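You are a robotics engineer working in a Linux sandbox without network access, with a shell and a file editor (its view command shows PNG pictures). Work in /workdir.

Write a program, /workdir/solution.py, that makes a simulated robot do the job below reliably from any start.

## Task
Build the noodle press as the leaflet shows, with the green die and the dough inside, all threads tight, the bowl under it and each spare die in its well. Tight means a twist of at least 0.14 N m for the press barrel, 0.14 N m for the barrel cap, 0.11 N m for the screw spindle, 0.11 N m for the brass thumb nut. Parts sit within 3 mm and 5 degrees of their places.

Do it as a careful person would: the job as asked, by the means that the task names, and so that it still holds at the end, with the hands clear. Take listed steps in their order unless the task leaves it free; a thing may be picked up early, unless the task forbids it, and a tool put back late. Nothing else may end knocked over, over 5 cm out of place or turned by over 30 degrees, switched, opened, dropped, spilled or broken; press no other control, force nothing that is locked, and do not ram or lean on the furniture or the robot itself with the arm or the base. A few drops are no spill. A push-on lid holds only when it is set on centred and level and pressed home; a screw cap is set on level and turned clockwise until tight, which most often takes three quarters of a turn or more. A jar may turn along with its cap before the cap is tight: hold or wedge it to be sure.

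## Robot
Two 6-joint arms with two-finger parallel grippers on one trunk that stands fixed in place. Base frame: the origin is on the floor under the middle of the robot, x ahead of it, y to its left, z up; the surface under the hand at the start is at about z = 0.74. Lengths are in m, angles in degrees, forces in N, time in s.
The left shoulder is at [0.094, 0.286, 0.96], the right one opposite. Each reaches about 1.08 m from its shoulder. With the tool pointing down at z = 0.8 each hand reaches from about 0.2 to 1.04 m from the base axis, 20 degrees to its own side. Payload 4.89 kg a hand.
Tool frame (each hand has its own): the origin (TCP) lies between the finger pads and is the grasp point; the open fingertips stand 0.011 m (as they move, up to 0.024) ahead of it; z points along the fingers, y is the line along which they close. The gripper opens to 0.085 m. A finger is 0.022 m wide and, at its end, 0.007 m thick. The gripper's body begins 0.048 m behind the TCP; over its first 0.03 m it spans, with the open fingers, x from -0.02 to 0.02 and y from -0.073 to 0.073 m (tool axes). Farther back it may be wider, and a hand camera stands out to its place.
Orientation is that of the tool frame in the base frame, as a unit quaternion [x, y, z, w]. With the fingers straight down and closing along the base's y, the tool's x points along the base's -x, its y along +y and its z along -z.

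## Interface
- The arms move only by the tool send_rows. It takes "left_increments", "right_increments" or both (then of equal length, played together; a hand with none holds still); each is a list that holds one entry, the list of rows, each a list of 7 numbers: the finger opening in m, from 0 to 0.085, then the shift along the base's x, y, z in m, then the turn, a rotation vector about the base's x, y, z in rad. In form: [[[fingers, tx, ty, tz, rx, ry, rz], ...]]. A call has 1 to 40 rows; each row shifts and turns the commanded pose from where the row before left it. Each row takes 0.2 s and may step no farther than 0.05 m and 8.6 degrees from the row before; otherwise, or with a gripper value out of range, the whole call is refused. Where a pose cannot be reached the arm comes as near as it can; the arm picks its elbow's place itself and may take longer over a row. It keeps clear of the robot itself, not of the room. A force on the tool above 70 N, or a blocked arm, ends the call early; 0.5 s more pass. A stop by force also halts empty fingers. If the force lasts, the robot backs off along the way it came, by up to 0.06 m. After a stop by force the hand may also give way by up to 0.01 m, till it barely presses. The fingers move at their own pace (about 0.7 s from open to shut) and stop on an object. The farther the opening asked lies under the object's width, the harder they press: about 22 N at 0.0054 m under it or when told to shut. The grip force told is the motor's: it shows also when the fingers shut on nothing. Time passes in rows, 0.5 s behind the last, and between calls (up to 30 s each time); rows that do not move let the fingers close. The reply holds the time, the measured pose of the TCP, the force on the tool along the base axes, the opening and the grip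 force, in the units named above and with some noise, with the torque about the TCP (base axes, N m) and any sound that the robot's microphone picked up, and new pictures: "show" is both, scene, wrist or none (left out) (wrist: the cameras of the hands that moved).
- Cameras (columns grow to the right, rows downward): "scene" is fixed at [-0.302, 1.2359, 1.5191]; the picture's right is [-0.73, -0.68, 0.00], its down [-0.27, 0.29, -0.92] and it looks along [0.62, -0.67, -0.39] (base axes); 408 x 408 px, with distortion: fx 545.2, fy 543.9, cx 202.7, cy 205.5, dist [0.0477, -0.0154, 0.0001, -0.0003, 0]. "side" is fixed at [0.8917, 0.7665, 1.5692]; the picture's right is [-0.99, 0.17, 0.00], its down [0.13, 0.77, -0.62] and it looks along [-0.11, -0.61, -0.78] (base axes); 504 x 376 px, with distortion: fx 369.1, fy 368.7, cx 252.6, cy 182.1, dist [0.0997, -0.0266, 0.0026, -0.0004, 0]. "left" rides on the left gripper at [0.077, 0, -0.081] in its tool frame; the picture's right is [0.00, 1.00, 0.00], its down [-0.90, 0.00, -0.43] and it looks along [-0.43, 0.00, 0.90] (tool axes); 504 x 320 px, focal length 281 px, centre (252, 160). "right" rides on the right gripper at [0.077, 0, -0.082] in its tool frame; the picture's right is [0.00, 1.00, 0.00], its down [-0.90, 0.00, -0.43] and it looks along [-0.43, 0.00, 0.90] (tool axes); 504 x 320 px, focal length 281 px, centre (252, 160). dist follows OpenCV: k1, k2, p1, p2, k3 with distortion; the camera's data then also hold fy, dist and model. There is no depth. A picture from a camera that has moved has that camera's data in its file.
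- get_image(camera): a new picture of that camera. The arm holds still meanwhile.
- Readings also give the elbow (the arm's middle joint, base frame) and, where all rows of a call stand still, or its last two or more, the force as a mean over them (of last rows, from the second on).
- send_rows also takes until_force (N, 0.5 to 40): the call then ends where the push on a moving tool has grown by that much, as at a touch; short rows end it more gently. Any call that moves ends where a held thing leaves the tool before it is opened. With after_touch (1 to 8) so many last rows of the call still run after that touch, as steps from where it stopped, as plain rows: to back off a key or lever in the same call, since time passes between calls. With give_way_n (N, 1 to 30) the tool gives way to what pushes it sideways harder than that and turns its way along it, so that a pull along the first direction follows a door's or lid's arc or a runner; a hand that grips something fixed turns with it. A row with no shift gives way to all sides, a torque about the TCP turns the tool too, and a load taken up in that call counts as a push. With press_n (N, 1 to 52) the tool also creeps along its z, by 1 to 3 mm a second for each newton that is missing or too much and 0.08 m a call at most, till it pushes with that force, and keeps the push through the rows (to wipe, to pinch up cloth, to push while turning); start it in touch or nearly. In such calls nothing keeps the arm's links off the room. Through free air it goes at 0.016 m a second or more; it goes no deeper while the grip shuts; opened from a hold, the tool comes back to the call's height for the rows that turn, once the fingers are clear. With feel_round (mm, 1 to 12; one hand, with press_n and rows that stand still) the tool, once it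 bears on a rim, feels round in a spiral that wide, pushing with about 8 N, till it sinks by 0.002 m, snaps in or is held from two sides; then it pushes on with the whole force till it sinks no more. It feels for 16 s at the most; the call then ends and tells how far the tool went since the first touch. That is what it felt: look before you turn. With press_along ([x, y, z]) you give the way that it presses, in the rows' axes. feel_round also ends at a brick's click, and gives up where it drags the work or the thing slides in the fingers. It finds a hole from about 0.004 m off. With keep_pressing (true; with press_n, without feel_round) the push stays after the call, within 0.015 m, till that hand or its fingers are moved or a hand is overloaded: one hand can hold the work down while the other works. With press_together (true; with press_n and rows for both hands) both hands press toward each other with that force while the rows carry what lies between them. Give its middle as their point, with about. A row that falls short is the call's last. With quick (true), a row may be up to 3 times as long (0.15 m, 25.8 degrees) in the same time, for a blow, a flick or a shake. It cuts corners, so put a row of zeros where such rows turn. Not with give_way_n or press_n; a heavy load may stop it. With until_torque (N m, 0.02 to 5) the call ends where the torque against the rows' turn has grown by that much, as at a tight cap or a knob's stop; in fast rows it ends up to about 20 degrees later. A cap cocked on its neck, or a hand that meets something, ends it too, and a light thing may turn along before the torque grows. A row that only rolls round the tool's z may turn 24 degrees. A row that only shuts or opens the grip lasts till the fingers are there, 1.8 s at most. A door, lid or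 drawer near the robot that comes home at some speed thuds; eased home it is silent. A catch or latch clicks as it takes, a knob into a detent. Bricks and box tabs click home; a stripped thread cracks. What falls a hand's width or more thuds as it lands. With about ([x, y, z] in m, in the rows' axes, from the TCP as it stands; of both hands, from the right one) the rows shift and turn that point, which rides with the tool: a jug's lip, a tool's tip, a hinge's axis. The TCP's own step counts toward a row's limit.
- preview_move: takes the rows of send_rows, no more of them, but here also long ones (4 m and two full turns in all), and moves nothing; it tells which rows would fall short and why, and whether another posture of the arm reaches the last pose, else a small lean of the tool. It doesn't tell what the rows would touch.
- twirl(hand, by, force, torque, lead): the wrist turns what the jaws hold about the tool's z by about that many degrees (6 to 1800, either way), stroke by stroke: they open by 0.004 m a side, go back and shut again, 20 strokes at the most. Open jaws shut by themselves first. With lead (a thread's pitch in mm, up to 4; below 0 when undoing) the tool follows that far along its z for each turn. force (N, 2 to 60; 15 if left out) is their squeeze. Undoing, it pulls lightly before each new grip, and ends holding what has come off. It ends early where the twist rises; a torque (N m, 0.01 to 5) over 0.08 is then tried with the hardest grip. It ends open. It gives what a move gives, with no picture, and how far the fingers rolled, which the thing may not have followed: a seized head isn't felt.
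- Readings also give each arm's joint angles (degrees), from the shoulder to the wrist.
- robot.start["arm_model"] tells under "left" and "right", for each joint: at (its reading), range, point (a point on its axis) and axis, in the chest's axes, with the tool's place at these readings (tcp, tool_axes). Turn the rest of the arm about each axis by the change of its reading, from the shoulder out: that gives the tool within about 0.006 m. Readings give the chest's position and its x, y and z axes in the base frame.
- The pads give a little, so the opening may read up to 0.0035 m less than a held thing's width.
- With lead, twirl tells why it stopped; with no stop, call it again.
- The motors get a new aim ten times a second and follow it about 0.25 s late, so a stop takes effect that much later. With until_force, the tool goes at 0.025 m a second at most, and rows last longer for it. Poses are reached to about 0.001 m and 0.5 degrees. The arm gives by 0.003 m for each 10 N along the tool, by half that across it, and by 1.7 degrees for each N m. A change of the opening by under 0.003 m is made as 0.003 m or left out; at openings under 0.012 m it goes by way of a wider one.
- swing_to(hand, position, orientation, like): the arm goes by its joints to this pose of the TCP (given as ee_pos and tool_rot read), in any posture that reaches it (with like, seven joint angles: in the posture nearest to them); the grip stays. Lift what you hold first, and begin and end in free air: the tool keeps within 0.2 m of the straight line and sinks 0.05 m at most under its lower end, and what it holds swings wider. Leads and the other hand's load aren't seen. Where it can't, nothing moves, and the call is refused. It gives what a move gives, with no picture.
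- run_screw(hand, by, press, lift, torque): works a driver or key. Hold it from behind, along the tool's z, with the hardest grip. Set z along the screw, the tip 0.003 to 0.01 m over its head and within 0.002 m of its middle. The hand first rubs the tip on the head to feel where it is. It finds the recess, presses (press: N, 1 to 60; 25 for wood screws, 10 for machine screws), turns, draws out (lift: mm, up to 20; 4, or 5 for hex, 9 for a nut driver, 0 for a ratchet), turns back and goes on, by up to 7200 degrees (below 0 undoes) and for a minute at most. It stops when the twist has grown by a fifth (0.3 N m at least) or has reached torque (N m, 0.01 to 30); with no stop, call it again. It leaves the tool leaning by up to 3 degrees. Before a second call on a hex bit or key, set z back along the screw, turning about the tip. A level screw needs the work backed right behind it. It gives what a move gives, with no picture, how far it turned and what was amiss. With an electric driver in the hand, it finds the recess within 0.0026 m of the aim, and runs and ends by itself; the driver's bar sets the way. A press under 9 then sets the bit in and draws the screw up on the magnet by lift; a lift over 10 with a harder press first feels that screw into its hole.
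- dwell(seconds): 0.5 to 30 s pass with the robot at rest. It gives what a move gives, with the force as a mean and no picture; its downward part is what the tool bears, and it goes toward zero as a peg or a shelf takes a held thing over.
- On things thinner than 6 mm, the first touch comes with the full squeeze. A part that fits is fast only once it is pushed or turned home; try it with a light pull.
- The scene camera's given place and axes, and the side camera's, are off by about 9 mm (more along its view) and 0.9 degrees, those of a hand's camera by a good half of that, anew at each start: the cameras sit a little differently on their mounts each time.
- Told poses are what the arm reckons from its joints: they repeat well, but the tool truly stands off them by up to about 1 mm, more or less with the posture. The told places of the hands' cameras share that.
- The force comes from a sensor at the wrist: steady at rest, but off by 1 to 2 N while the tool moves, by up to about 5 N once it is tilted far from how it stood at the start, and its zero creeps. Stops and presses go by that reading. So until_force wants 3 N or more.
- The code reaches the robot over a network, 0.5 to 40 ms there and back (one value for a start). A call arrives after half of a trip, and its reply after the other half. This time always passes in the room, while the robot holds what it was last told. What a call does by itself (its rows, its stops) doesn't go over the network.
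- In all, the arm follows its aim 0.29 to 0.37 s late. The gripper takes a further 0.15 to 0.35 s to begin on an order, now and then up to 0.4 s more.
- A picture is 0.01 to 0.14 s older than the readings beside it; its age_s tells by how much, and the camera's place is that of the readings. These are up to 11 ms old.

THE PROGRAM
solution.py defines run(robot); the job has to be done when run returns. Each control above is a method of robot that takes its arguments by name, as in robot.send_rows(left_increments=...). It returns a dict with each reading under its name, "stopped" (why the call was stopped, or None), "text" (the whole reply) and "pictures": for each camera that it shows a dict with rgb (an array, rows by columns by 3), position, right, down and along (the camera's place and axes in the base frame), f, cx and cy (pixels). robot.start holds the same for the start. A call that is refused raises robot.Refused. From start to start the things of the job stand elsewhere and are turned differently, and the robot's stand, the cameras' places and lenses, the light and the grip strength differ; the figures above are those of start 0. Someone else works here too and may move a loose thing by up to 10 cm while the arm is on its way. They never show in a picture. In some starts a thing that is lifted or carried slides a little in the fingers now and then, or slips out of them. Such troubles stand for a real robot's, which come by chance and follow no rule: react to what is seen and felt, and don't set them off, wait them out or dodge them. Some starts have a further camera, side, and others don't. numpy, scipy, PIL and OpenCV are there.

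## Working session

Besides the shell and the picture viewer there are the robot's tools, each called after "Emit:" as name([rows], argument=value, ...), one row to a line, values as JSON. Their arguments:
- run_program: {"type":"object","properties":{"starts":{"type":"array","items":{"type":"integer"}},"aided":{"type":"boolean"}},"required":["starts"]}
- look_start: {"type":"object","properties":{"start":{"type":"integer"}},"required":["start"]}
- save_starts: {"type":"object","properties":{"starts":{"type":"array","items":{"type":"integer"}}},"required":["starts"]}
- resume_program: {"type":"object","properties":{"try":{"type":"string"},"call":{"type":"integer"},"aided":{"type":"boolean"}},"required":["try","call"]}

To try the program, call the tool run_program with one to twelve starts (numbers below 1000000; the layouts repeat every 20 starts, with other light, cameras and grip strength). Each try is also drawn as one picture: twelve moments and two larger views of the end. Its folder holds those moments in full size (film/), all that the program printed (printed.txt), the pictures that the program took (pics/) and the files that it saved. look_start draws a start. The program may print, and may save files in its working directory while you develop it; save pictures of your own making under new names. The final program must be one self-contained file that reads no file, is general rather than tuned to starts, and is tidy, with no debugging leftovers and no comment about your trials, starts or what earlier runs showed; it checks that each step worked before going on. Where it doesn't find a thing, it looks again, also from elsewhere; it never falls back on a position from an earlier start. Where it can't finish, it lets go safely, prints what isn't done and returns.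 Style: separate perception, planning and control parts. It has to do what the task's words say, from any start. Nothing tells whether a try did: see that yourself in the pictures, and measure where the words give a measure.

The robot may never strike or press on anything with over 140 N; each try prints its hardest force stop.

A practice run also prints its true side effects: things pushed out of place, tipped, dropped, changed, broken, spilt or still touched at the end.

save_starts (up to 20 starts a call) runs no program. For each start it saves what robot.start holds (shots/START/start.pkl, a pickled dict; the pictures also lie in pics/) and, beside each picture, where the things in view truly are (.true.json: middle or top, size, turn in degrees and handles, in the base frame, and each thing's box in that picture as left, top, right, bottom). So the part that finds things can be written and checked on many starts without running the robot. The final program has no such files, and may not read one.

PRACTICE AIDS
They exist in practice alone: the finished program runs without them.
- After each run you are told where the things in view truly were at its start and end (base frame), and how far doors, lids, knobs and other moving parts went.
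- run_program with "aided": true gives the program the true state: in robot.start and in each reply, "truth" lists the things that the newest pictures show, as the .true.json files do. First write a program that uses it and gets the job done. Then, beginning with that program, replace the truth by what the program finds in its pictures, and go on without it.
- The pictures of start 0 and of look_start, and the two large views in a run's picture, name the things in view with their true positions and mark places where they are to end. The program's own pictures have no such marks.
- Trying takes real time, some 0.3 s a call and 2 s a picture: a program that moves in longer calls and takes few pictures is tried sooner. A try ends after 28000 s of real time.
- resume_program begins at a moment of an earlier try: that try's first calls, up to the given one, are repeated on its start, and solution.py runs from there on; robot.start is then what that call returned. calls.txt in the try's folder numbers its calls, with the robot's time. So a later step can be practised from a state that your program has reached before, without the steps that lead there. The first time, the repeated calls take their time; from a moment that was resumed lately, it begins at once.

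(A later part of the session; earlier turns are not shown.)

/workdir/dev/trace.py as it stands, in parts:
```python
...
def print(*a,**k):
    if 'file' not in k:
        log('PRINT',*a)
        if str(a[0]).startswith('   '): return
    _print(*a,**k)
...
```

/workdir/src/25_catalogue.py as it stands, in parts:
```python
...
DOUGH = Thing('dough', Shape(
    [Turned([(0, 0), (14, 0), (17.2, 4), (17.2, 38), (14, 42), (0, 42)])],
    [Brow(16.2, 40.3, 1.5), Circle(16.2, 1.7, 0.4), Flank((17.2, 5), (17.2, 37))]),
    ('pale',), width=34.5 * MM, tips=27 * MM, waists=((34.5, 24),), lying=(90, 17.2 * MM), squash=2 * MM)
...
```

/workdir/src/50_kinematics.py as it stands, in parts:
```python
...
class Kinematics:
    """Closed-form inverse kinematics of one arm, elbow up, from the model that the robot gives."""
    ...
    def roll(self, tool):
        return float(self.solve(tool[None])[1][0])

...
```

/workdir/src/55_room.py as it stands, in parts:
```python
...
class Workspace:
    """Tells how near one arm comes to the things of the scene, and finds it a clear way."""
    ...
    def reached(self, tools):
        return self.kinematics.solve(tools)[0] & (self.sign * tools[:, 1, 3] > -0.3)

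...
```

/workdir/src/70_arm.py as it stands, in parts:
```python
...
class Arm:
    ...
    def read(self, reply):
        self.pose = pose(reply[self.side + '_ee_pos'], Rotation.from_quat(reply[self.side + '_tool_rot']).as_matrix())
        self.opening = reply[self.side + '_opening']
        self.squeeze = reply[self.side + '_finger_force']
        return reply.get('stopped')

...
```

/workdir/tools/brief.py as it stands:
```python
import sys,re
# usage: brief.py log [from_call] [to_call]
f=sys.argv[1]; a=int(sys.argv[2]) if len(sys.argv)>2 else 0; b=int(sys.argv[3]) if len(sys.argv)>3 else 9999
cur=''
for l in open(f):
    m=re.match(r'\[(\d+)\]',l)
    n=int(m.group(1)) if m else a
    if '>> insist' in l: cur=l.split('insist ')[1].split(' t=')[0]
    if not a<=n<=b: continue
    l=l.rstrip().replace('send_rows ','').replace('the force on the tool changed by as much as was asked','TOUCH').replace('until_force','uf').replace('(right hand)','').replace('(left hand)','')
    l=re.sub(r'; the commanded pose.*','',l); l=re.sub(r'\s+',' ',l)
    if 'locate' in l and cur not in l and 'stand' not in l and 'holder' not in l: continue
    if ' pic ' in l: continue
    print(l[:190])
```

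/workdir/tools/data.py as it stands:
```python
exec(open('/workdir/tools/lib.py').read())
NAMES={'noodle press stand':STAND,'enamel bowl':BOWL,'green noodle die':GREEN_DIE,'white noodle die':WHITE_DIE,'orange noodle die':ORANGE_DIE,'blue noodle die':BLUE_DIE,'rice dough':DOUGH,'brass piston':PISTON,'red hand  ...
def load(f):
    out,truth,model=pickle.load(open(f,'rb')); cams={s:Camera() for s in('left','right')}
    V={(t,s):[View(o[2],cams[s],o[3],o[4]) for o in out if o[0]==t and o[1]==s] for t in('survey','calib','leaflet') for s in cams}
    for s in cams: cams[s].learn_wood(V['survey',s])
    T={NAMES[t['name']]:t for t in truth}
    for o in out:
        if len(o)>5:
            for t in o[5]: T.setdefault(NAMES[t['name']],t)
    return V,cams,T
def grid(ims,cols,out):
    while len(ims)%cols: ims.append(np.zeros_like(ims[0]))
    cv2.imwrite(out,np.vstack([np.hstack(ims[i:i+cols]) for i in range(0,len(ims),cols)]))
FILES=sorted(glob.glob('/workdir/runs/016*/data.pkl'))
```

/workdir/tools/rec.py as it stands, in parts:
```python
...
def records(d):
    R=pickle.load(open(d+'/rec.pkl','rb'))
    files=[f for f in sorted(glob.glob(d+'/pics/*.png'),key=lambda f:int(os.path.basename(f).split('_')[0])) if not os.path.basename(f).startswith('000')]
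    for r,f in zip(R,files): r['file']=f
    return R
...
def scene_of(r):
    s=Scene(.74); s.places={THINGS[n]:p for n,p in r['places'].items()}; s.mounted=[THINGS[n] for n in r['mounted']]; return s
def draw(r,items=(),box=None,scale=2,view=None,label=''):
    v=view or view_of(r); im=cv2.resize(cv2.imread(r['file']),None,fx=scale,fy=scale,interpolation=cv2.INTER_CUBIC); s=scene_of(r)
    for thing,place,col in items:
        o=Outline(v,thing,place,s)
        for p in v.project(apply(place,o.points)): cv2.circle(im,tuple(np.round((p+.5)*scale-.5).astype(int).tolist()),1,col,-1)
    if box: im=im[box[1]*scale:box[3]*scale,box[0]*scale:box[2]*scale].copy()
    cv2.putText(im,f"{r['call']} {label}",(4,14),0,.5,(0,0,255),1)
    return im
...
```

```bash
cd /workdir && cat tools/rec.py tools/layouts.py tools/lib.py dev/e11.py; python3 tools/brief.py runs/023_start134/log.txt 285 300 | cut -c1-170; grep -h -A1 "vantage" runs/023_start13*/log.txt | grep -E "vantage" | tr '\n' ' '; grep -h "confirm dough\|confirm piston" runs/023_start13*/log.txt | grep PRINT | cut -d' ' -f5- | tr '\n' ';'
```

```text
exec(open('/workdir/tools/data.py').read())
import os
THINGS={t.name:t for t in NAMES.values()}
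def records(d):
    R=pickle.load(open(d+'/rec.pkl','rb'))
    files=[f for f in sorted(glob.glob(d+'/pics/*.png'),key=lambda f:int(os.path.basename(f).split('_')[0])) if not os.path.basename(f).startswith('000')]
    for r,f in zip(R,files): r['file']=f
    return R
def view_of(r):
    cam=Camera(); cam.mount=r['mount']; cam.wood=r['wood']; cam.calibrated=True
    rgb=cv2.imread(r['file'])[...,::-1]; t=r['told']
    return View(dict(rgb=rgb,right=t[:3,0],down=t[:3,1],along=t[:3,2],position=t[:3,3],f=r['f'],cx=r['c'][0]+.5,cy=r['c'][1]+.5),cam,r['tool'],r['opening'])
def scene_of(r):
    s=Scene(.74); s.places={THINGS[n]:p for n,p in r['places'].items()}; s.mounted=[THINGS[n] for n in r['mounted']]; return s
def draw(r,items=(),box=None,scale=2,view=None,label=''):
    v=view or view_of(r); im=cv2.resize(cv2.imread(r['file']),None,fx=scale,fy=scale,interpolation=cv2.INTER_CUBIC); s=scene_of(r)
    for thing,place,col in items:
        o=Outline(v,thing,place,s)
        for p in v.project(apply(place,o.points)): cv2.circle(im,tuple(np.round((p+.5)*scale-.5).astype(int).tolist()),1,col,-1)
    if box: im=im[box[1]*scale:box[3]*scale,box[0]*scale:box[2]*scale].copy()
    cv2.putText(im,f"{r['call']} {label}",(4,14),0,.5,(0,0,255),1)
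    return im
def at(R,call): return next(r for r in R if r['call']==call)
exec(open('/workdir/tools/data.py').read())
def layout(i):
    T={}
    for f in glob.glob(f'/workdir/shots/{i}/pics/*.true.json'):
        d=json.load(open(f)); d=d if isinstance(d,list) else d.get('things',d)
        for t in d: T.setdefault(NAMES[t['name']],t)
    scene=Scene(.74)
    for th,t in T.items():
        c=np.array(t['centre'])
        if th is LEAFLET: P=pose([*c[:2],.74],turn('z',t['yaw']))@pose([0,-.0965,0])
        elif th in(BARREL,SPINDLE):
            R=turn('z',t['yaw'])@turn('y',t['tilt']); P=pose(c-R[:,2]*th.height/2,R)
        else: P=pose([*c[:2],.74],turn('z',t['yaw']))
        scene.places[th]=P
    return scene,T
MODEL=pickle.load(open('/workdir/shots/10/start.pkl','rb'))['arm_model']
KIN={k:Kinematics(MODEL[k],np.array([0,0,.96])) for k in('left','right')}
if __name__=='__main__' and len(sys.argv)>1 and sys.argv[1]=='show':
    for i in range(20):
        sc,T=layout(i); c=sc.on_stand(COLLAR_AT,0)[:3,3]; f=sc.on_stand((-35,-108),0)[:3,3]
        print(i,len(T),'stand',sc.places[STAND][:2,3],round(T[STAND]['yaw']),'collar',[round(float(np.linalg.norm((c-k.base)[:2])),3) for k in KIN.values()],'front',[round(float(np.linalg.norm((f-k.base)[:2])),3) for k in KIN.values()],'missing',[t.name for t in NAMES.values() if t not in T])
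    print({k:v for k,v in T[BARREL].items()})
import glob,pickle,sys,time,json
for _f in sorted(glob.glob('/workdir/src/*.py')): exec(compile(open(_f).read(),_f,'exec'))
np.set_printoptions(precision=3,suppress=True,linewidth=200)
def run(robot):
    job=true_job(robot); sc=job.scene
    if DOUGH not in sc.places: print('no dough'); return
    for a in job.arms.both: a.set_jaws(FULLY_OPEN)
    picks=sorted(job.planner.picks(DOUGH,sc.places[DOUGH],grips_of(DOUGH)),key=lambda p:p.cost+p.grip.cost); pick=picks[0]
    for a in job.arms.both:
        if a.space is not pick.space: job.arms.park(a)
    arm=job.arms.use(pick.space)
    def T(): return truth_of(robot.get_image(camera=arm.side))[DOUGH]
    ask=ASK*MM; out=[]
    for k in range(8):
        tool=pick.tool(sc.places[DOUGH]); arm.jaws=.0455
        if k==0: arm.travel(backed(tool,.04))
        arm.glide(tool,.01); arm.set_jaws(ask+3.4*MM); o1=arm.opening
        arm.jaws=ask; st=arm.send([arm.aim]*5)
        if st: arm.send([arm.aim]*3)
        o2,f2=arm.opening,arm.squeeze
        up=raised(tool,.1); st2=arm.send(arm.space.line(arm.aim,up,.03)+[up]); t=T()
        dz=(np.array(t['centre'])-arm.pose[:3,3]-(apply(sc.places[DOUGH],[0,0,.021])-tool[:3,3]))*1e3
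        out.append(f"{o1*1e3:.1f}>{o2*1e3:.1f}/{f2}{'!' if st else ''}{'L' if st2 else ''} {arm.squeeze} dz{dz[2]:.0f}")
        if dz[2]<-20: break
        arm.send(arm.space.line(arm.aim,tool,.02)+[tool]); arm.set_jaws(.0455); arm.glide(backed(tool,.04))
        sc.places[DOUGH]=pose([*T()['centre'][:2],.74])
    print('lean',round(angle_between(tool[:3,2],-UP)),' | '.join(out))
ASK=32.5
[285] right {'press_n': 3} 2 [768.6 -84.1 281.8] F [ 2.9 -0.9 1.8] open 32.9 28.6
[286] right {'uf': 5.0} 10 [768.5 -84. 273.6] F [ 2.2 -0.9 1. ] open 32.9 28.8 stopped in row 10 : TOUCH
[286] >> let_go t=903
[287] right {} 5 [767.8 -83.6 273.5] F [ 0.3 -1. -0.2] open 43.2 0.0
[288] right {} 5 [767.6 -84. 293.7] F [ 0.1 -1.1 -0.2] open 43.2 0.0
[288] >> confirm wheel t=906
[289] locate stand sup 0.72 seen 0.35 moved [0.1 0.4 0. ] 0.1° err[-1.7 1. -0. ] tilt 0/0
[289] locate wheel sup 0.60 seen 0.86 moved [0.2 0.3 0. ] 0.5° err[-0.5 0.9 -0.3] tilt 0/0
[289] locate wheel sup 0.68 seen 0.86 moved [0.9 0.4 1.6] 0.5° err[0.3 1.4 1.3] tilt 0/0
[289] PRINT confirm wheel [0.9 0.4 1.6] 0.68 0.86
[289] >> insist thumb nut t=907
[289] >> take thumb nut t=907
[289] PRINT thumb nut: the right arm has no clear way
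[289] >> recover t=907
[290] right {} 5 [767.2 -84. 313.5] F [ 0.1 -0.6 -0.8] open 36.1 0.1
[290] >> take thumb nut t=909
[290] PRINT thumb nut: the right arm has no clear way
[290] >> recover t=910
[291] right {} 5 [767.5 -84. 333.1] F [ 0. -0.6 -0.9] open 36.1 0.0
[291] >> take thumb nut t=912
[291] PRINT thumb nut: the right arm has no clear way
[291] >> recover t=912
[292] right {} 5 [767.3 -84.1 353.9] F [-0.2 -1.1 -0.9] open 36.1 0.0
[292] >> take thumb nut t=914
[292] PRINT thumb nut: the right arm has no clear way
[292] >> recover t=915
[293] right {} 5 [767.5 -84. 373.5] F [ 0.3 -0.9 -1. ] open 36.1 0.0
[293] >> take thumb nut t=916
[293] PRINT thumb nut: the right arm has no clear way
[293] >> recover t=917
[294] right {} 5 [767.3 -84.7 393.1] F [ 0.6 -1.2 -0.9] open 36.1 0.0
[294] >> take thumb nut t=919
[294] PRINT thumb nut: the right arm has no clear way
[294] >> recover t=919
[295] right {} 5 [767.4 -84.5 413.7] F [ 0.5 -1.2 -0.5] open 36.1 0.0
[295] >> take thumb nut t=921
[295] PRINT thumb nut: the right arm has no clear way
[295] >> recover t=921
[296] right {} 5 [767.6 -84.4 433.2] F [-0.1 -1.1 -0.9] open 36.1 0.1
[296] PRINT Stopped: the thumb nut could not be fitted
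[296] Traceback (most recent call last):
 File "solution.py", line 2043, in run
 try: _run(Spy(robot))
 ~~~~^^^^^^^^^^^^
 File "solution.py", line 1971, in run
 job.finish()
 ~~~~~~~~~~^^
 File "solution.py", line 1962, in finish
 self.arms.park(self.arms.out)
 ~~~~~~~~~~~~~~^^^^^^^^^^^^^^^
 File "solution.py", line 1515, in park
 arm.travel(pose([0.35, 0.55 * arm.space.sign, self.scene.table + 0.3], tool_axes(0)))
 ~~~~~~~~~~^^^^^^^^^^^^^^^^^^^^^^^^^^^^^^^^^^^^^^^^^^^^^^^^^^^^^^^^^^^^^^^^^^^^^^^^^^^
 File "solution.py", line 1464, in travel
 raise Mishap(f'the {self.side} arm has no clear way')
<run_path>.Mishap: the right arm has no clear way

[217] PRINT    vantage False [181] PRINT    vantage False [226] PRINT    vantage False [247] PRINT    vantage False [179] PRINT    vantage False [198] PRINT    vantage False [213] PRINT    vantage False [223] PRINT    vantage False [202] PRINT    vantage False [179] PRINT    vantage False  confirm dough [-0.1 -0.2 -0.1] 0.86 0.48; confirm piston [-1.  -0.1  2.9] 0.69 0.58; confirm dough [-1.   0.5  2.6] 0.66 0.5; confirm piston [-0.1  0.1  1.5] 0.59 0.58; confirm dough [ 1.  -0.1 -3.2] 0.76 0.49; confirm piston [-0.9 -0.   3.1] 0.63 0.58; confirm dough [-1.1 -0.9  3.1] 0.84 0.47; confirm piston [-0.2 -0.3 -0.1] 0.63 0.58; confirm dough [-1.1 -0.9  2.6] 0.78 0.49; confirm piston [-1.1  0.8  3.6] 0.47 0.57; confirm dough [ 1.  -0.  10.3] 0.45 0.48; confirm piston [0.1 1.  0.5] 0.81 0.55; confirm dough [-0.2 -0.  -0.2] 0.83 0.48; confirm piston [ 0.   0.  -0.5] 0.68 0.58; confirm dough [-1.1 -0.3  2.9] 0.84 0.5; confirm piston [ 0.8 -0.7 -1.2] 0.58 0.52; confirm dough [-0.2 -1.3 -0.3] 0.69 0.45; confirm piston [ 0.9 -0.8 -2. ] 0.82 0.45; confirm dough [-0.1  0.1  2.7] 0.86 0.48; confirm piston [-1.1 -0.2  3.5] 0.51 0.58;
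```

```bash
cd /workdir && cat > /tmp/noway.py <<'EOF'
exec(open('/workdir/tools/rec.py').read())
MODEL=pickle.load(open('/workdir/shots/10/start.pkl','rb'))['arm_model']
KIN={k:Kinematics(MODEL[k],np.array([0,0,.96])) for k in('left','right')}
R=records('runs/023_start134'); r=R[-1]; sc=scene_of(r); sp=Workspace('right',KIN['right'],sc)
print(r['call'],r['tool'][:3,3],KIN['right'].roll(r['tool']),sp.reached(r['tool'][None]))
R=records('runs/023_start139'); r=R[-1]; print(r['call'],r['side'],r['tool'][:3,3],KIN[r['side']].roll(r['tool']))
ims=[]
for s in (130,131,133,135):
    R=records(f'runs/023_start{s}')
    i=next(i for i,r in enumerate(R) if 'dough' in r['mounted'])
    r=R[i-1]; ims.append(draw(r,[(DOUGH,R[i]['places']['dough'],(0,255,0))],box=(150,60,354,260)))
cv2.imwrite('view/a.png',np.hstack(ims))
EOF
python3 /tmp/noway.py; python3 tools/brief.py runs/023_start139/log.txt 293 300 | cut -c1-150;  python3 tools/brief.py runs/023_start135/log.txt 335 345 | cut -c1-250; grep "fell short" runs/023_start135/log.txt | head -3 | cut -c1-400
```

```text
289 [ 0.768 -0.084  1.034] -170.4095214857306 [False]
270 right [0.743 0.02  1.044] -71.20499374109697
[293] right {'press_n': 3} 2 [743.3 19.1 283.7] F [ 1.2 -0.2 3. ] open 32.9 21.9
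[294] right {'press_n': 3} 2 [743.5 18.9 283.7] F [-0.1 1.5 3.2] open 32.9 21.7
[295] right {'uf': 5.0} 12 [743.4 19. 283.8] F [0.3 1. 1.9] open 32.9 21.3 stopped in row 5 : TOUCH
[295] PRINT wheel: the wheel does not go on to its square
[295] >> recover t=1003
[296] right {} 5 [743.9 18. 303.4] F [ 0.4 0.9 -0.3] open 32.9 21.2
[296] >> put_down t=1007
[296] >> hover_over t=1007
[296] PRINT wheel: the right arm has no clear way
[296] >> recover t=1007
[297] right {} 5 [743.7 17.9 323.6] F [ 0. 1. -0.4] open 32.9 22.0
[297] >> put_down t=1010
[297] >> hover_over t=1010
[297] PRINT wheel: the right arm has no clear way
[297] >> recover t=1010
[298] right {} 5 [743.8 17.9 343.2] F [ 0.3 1.2 -0.4] open 32.9 21.4
[298] >> put_down t=1013
[298] >> hover_over t=1013
[298] PRINT wheel: the right arm has no clear way
[298] >> recover t=1014
[299] right {} 5 [743.9 18. 363.5] F [ 0.4 0.5 -0.6] open 32.9 21.4
[299] >> put_down t=1016
[299] >> hover_over t=1016
[299] PRINT wheel: the right arm has no clear way
[299] >> recover t=1017
[300] right {} 5 [743.8 18. 383.5] F [ 0.3 1.3 -0.8] open 32.9 21.7
[300] >> put_down t=1020
[300] >> hover_over t=1020
[300] PRINT wheel: the right arm has no clear way
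[300] >> recover t=1020
 File "solution.py", line 2043, in run
 try: _run(Spy(robot))
 ~~~~^^^^^^^^^^^^
 File "solution.py", line 1971, in run
 job.finish()
 ~~~~~~~~~~^^
 File "solution.py", line 1961, in finish
 self.free_hands()
 ~~~~~~~~~~~~~~~^^
 File "solution.py", line 1958, in free_hands
 self.fitter.put_down(stop)
 ~~~~~~~~~~~~~~~~~~~~^^^^^^
 File "solution.py", line 2030, in g
 return f(self,*a,**k)
 File "solution.py", line 1768, in put_down
 load, tool = arm.load, self.hover_over(berth)[-1]
 ~~~~~~~~~~~~~~~^^^^^^^
 File "solution.py", line 2030, in g
 return f(self,*a,**k)
 File "solution.py", line 1745, in hover_over
 arm.travel(goal)
 ~~~~~~~~~~^^^^^^
 File "solution.py", line 1464, in travel
 raise Mishap(f'the {self.side} arm has no clear way')
<run_path>.Mishap: the right arm has no clear way

[335] right {} 5 [808. -20.6 279.4] F [-0.2 -0.3 0.6] open 43.5 0.1
[336] right {} 7 [808.1 -20.8 324.8] F [ 0.3 -0.7 0.8] open 43.5 0.0
[336] >> take wheel t=1050
[336] >> find wheel t=1050
[337] right {} 14 [736.4 -46. 243.5] F [ 0.2 -0.5 0.8] open 43.5 0.1
[338] search wheel score 0.00
[339] right {} 27 [865.9 -70.9 243.3] F [ 0. -0.6 1.2] open 43.5 0.1
[340] search wheel score 0.00
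[341] right {} 28 [ 349.8 -550.5 299.3] F [ 0.2 -0.6 1.3] open 43.5 0.1
[342] left {} 26 [820.5 12.4 266.8] F [-4.8 4.3 24. ] open 76.5 16.4
[342] PRINT wheel: the left arm fell short
[342] >> recover t=1066
[343] left {} 8 [825.4 22.4 279.1] F [-1.5 -0.4 -0.5] open 71.7 0.1 stopped in row 4 : the held thing left the tool
[343] >> take wheel t=1068
[343] >> find wheel t=1068
[344] left {} 10 [821.1 13.2 263. ] F [-4.4 3.1 18. ] open 76.2 12.7
[344] PRINT wheel: the left arm fell short
[344] >> recover t=1071
[345] left {} 9 [824.7 22.1 277.5] F [-1.2 -0.5 -0.2] open 71.7 0.1 stopped in row 5 : the held thing left the tool
[345] >> take wheel t=1074
[345] >> find wheel t=1074
[342] PRINT wheel: the left arm fell short
[344] PRINT wheel: the left arm fell short
[346] PRINT wheel: the left arm fell short
```

View /workdir/view/a.png

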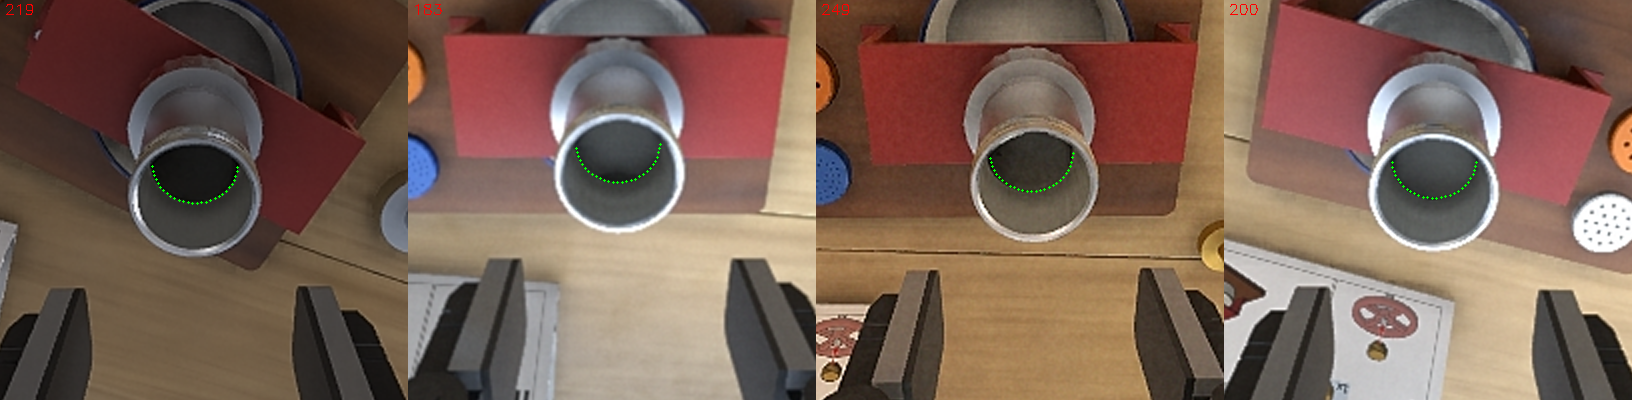

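```bash
cd /workdir && for f in runs/02[03]_start1*/log.txt; do grep -H -B3 "PRINT.*left the fingers" $f | grep -E "send_rows|PRINT" | sed 's/runs\///; s/log.txt//' | cut -c1-200; done | head -40; python3 -c "
import pickle
m=pickle.load(open('shots/10/start.pkl','rb'))['arm_model']; print(m['right']['range'])"; for s in 132 137; do grep -E "take dough|search dough|PRINT dough" runs/023_start$s/log.txt | cut -c1-150; done
```

```text
020_start126/-[98] send_rows left {} 2 [ 788.6 -116.    65.7] F [0.9 0.2 0.1] open 41.5 32.1 
020_start126/-[99] send_rows left {'until_force': 3.0} 18 [ 788.5 -116.2   52. ] F [1.  0.2 1.1] open 41.5 32.3 stopped in row 13 (left hand): the force on the tool changed by as much as was asked; th
020_start126/-[100] send_rows left {'press_n': 6, 'feel_round': 4, 'press_along': [0, 0, -1]} 3 [ 790.5 -115.4   56. ] F [1.3 0.  0.8] open 0.0 25.2 stopped in row 3 (left hand): the held thing left t
020_start126/:[100] PRINT blue die: the blue die left the fingers
023_start130/-[308] send_rows left {} 6 [408.8  71.   50.6] F [ 0.6 -0.2  0.4] open 25.7 40.0 
023_start130/-[309] send_rows left {} 28 [408.9  70.8 127.6] F [0.5 0.3 1. ] open 0.0 31.3 stopped in row 4 (left hand): the held thing left the tool; the commanded pose is now the measured one
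023_start130/:[309] PRINT thumb nut: the thumb nut left the fingers
023_start132/:[175] PRINT dough: the dough left the fingers
023_start133/-[143] send_rows left {} 5 [470.4  29.4  52.1] F [1.1 0.4 1.2] open 3.9 31.3 
023_start133/-[145] send_rows left {} 6 [470.   29.5  72.8] F [ 0.1  0.4 -0.2] open 0.0 28.1 stopped in row 6 (left hand): the held thing left the tool; the commanded pose is now the measured one
023_start133/:[145] PRINT bowl: the bowl left the fingers
023_start135/-[332] send_rows right {'press_n': 3} 2 [808.1 -20.4 280.8] F [2.1 1.6 1.1] open 34.3 35.0 
023_start135/-[333] send_rows right {'press_n': 3} 2 [807.7 -20.2 280.8] F [0.  1.1 0.8] open 34.7 35.1 
023_start135/-[334] send_rows right {'press_n': 3} 2 [808.  -20.5 280.7] F [ 0.  -0.6  3.2] open 35.4 34.4 
023_start135/:[334] PRINT wheel: the wheel left the fingers
023_start137/-[189] send_rows left {} 34 [940.7 157.5 243.2] F [ 0.2 -0.4  0. ] open 32.4 0.1 stopped in row 11 (left hand): the held thing left the tool; the commanded pose is now the measured one he
023_start137/:[190] PRINT dough: the dough left the fingers
[[-170.0, 170.0], [-95.0, 112.0], [0.0, 0.0], [2.0, 164.0], [-66.0, 273.0], [-170.0, 170.0], [-175.0, 175.0]]
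[57]    search dough score 0.76 [616.2 324.  740. ] err[ 1.2 -1.  -0. ] tilt 0/0
[164] >> take dough  t=506
[175] PRINT dough: the dough left the fingers
[178] >> take dough  t=535
[180]    search dough score 0.00 
[182]    search dough score 0.03 [942.7  18.  757.2] err[ 348.2 -289.4   -3.8] tilt 90/0
[185]    search dough score 0.03 [942.7  18.  757.2] err[ 348.2 -289.4   -3.8] tilt 90/0
[187]    search dough score 0.02 [989.9  27.7 757.2] err[ 354.4 -288.6   -3.8] tilt 90/0
[212]    search dough score 0.63 [615.3 312.2 739.7] err[ 0.3  0.2 -0.3] tilt 0/0
[57]    search dough score 0.84 [979.9 158.7 740.3] err[ 0.9 -0.3  0.3] tilt 0/0
[180] >> take dough  t=566
[190] PRINT dough: the dough left the fingers
[193] >> take dough  t=594
[195]    search dough score 0.87 [967.9 162.  740. ] err[0.9 0.  0. ] tilt 0/0
[209] >> take dough  t=636
```

```bash
cd /workdir && ls runs/023_start130 runs/023_start130/film | head -30; grep -h -m1 "force on the tool changed" runs/023_start130/log.txt | cut -c1-400; grep -h "twirl" runs/023_start130/log.txt | cut -c1-420
```

```text
runs/023_start130:
calls.txt
film
film.png
log.txt
pics
printed.txt
rec.pkl
solution.py

runs/023_start130/film:
00_0s.png
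01_24s.png
02_74s.png
03_101s.png
04_159s.png
05_213s.png
06_303s.png
07_378s.png
08_567s.png
09_768s.png
10_1094s.png
11_1205s.png
[69] send_rows right {'until_force': 3.0} 17 [680.6 -87.6  44. ] F [-0.3 -0.4  0.6] open 42.0 39.8 stopped in row 16 (right hand): the force on the tool changed by as much as was asked; the commanded pose now lies on the row's line, as far along as 
[200] twirl left {'hand': 'left', 'by': 1415, 'force': 20, 'lead': 3.0, 'torque': 0.26} 0 [699.4  43.3 173.8] F [-0.7 -0.2  0.6] open 66.8 0.0  fingers rolled: 1080.0 strokes: 7
[201] twirl left {'hand': 'left', 'by': 360, 'force': 20, 'lead': 3.0, 'torque': 0.26} 0 [699.3  43.4 174. ] F [ 0.2 -0.4  0.5] open 66.5 0.0 the twist at the wrist rose to the torque asked for fingers rolled: 0.0 strokes: 2
[247] twirl left {'hand': 'left', 'by': 1428, 'force': 20, 'lead': 3.0, 'torque': 0.26} 0 [699.   43.  194.7] F [-0.5 -0.2  0.8] open 72.4 0.0  fingers rolled: 1080.0 strokes: 7
[248] twirl left {'hand': 'left', 'by': 360, 'force': 20, 'lead': 3.0, 'torque': 0.26} 0 [698.8  43.2 195.2] F [ 0.2 -0.2  1.2] open 72.1 0.1 the twist at the wrist rose to the torque asked for fingers rolled: 0.0 strokes: 2
[279] twirl right {'hand': 'right', 'by': 1362, 'force': 20, 'lead': 4.0, 'torque': 0.26} 0 [699.2  43.1 257.8] F [ 0.  -0.3 -0.4] open 41.1 0.0  fingers rolled: 1050.0 strokes: 7
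[280] twirl right {'hand': 'right', 'by': 360, 'force': 20, 'lead': 4.0, 'torque': 0.26} 0 [698.8  43.9 256. ] F [-0.1  0.   0.3] open 40.5 0.0 the twist at the wrist rose to the torque asked for fingers rolled: 131.0 strokes: 3
[325] twirl left {'hand': 'left', 'by': 1800, 'force': 20, 'lead': 1.3, 'torque': 0.26} 0 [698.2  43.6 295.6] F [ 0.3 -0.5  1.4] open 38.4 0.0  fingers rolled: 1050.0 strokes: 7
[326] twirl left {'hand': 'left', 'by': 1410, 'force': 20, 'lead': 1.3, 'torque': 0.26} 0 [698.8  43.3 293.5] F [-0.4 -0.6  1.7] open 38.4 0.1  fingers rolled: 900.0 strokes: 6
[327] twirl left {'hand': 'left', 'by': 510, 'force': 20, 'lead': 1.3, 'torque': 0.26} 0 [698.8  42.9 292.7] F [-0.2 -0.3  0.8] open 38.4 0.1 the twist at the wrist rose to the torque asked for fingers rolled: 212.0 strokes: 4
```

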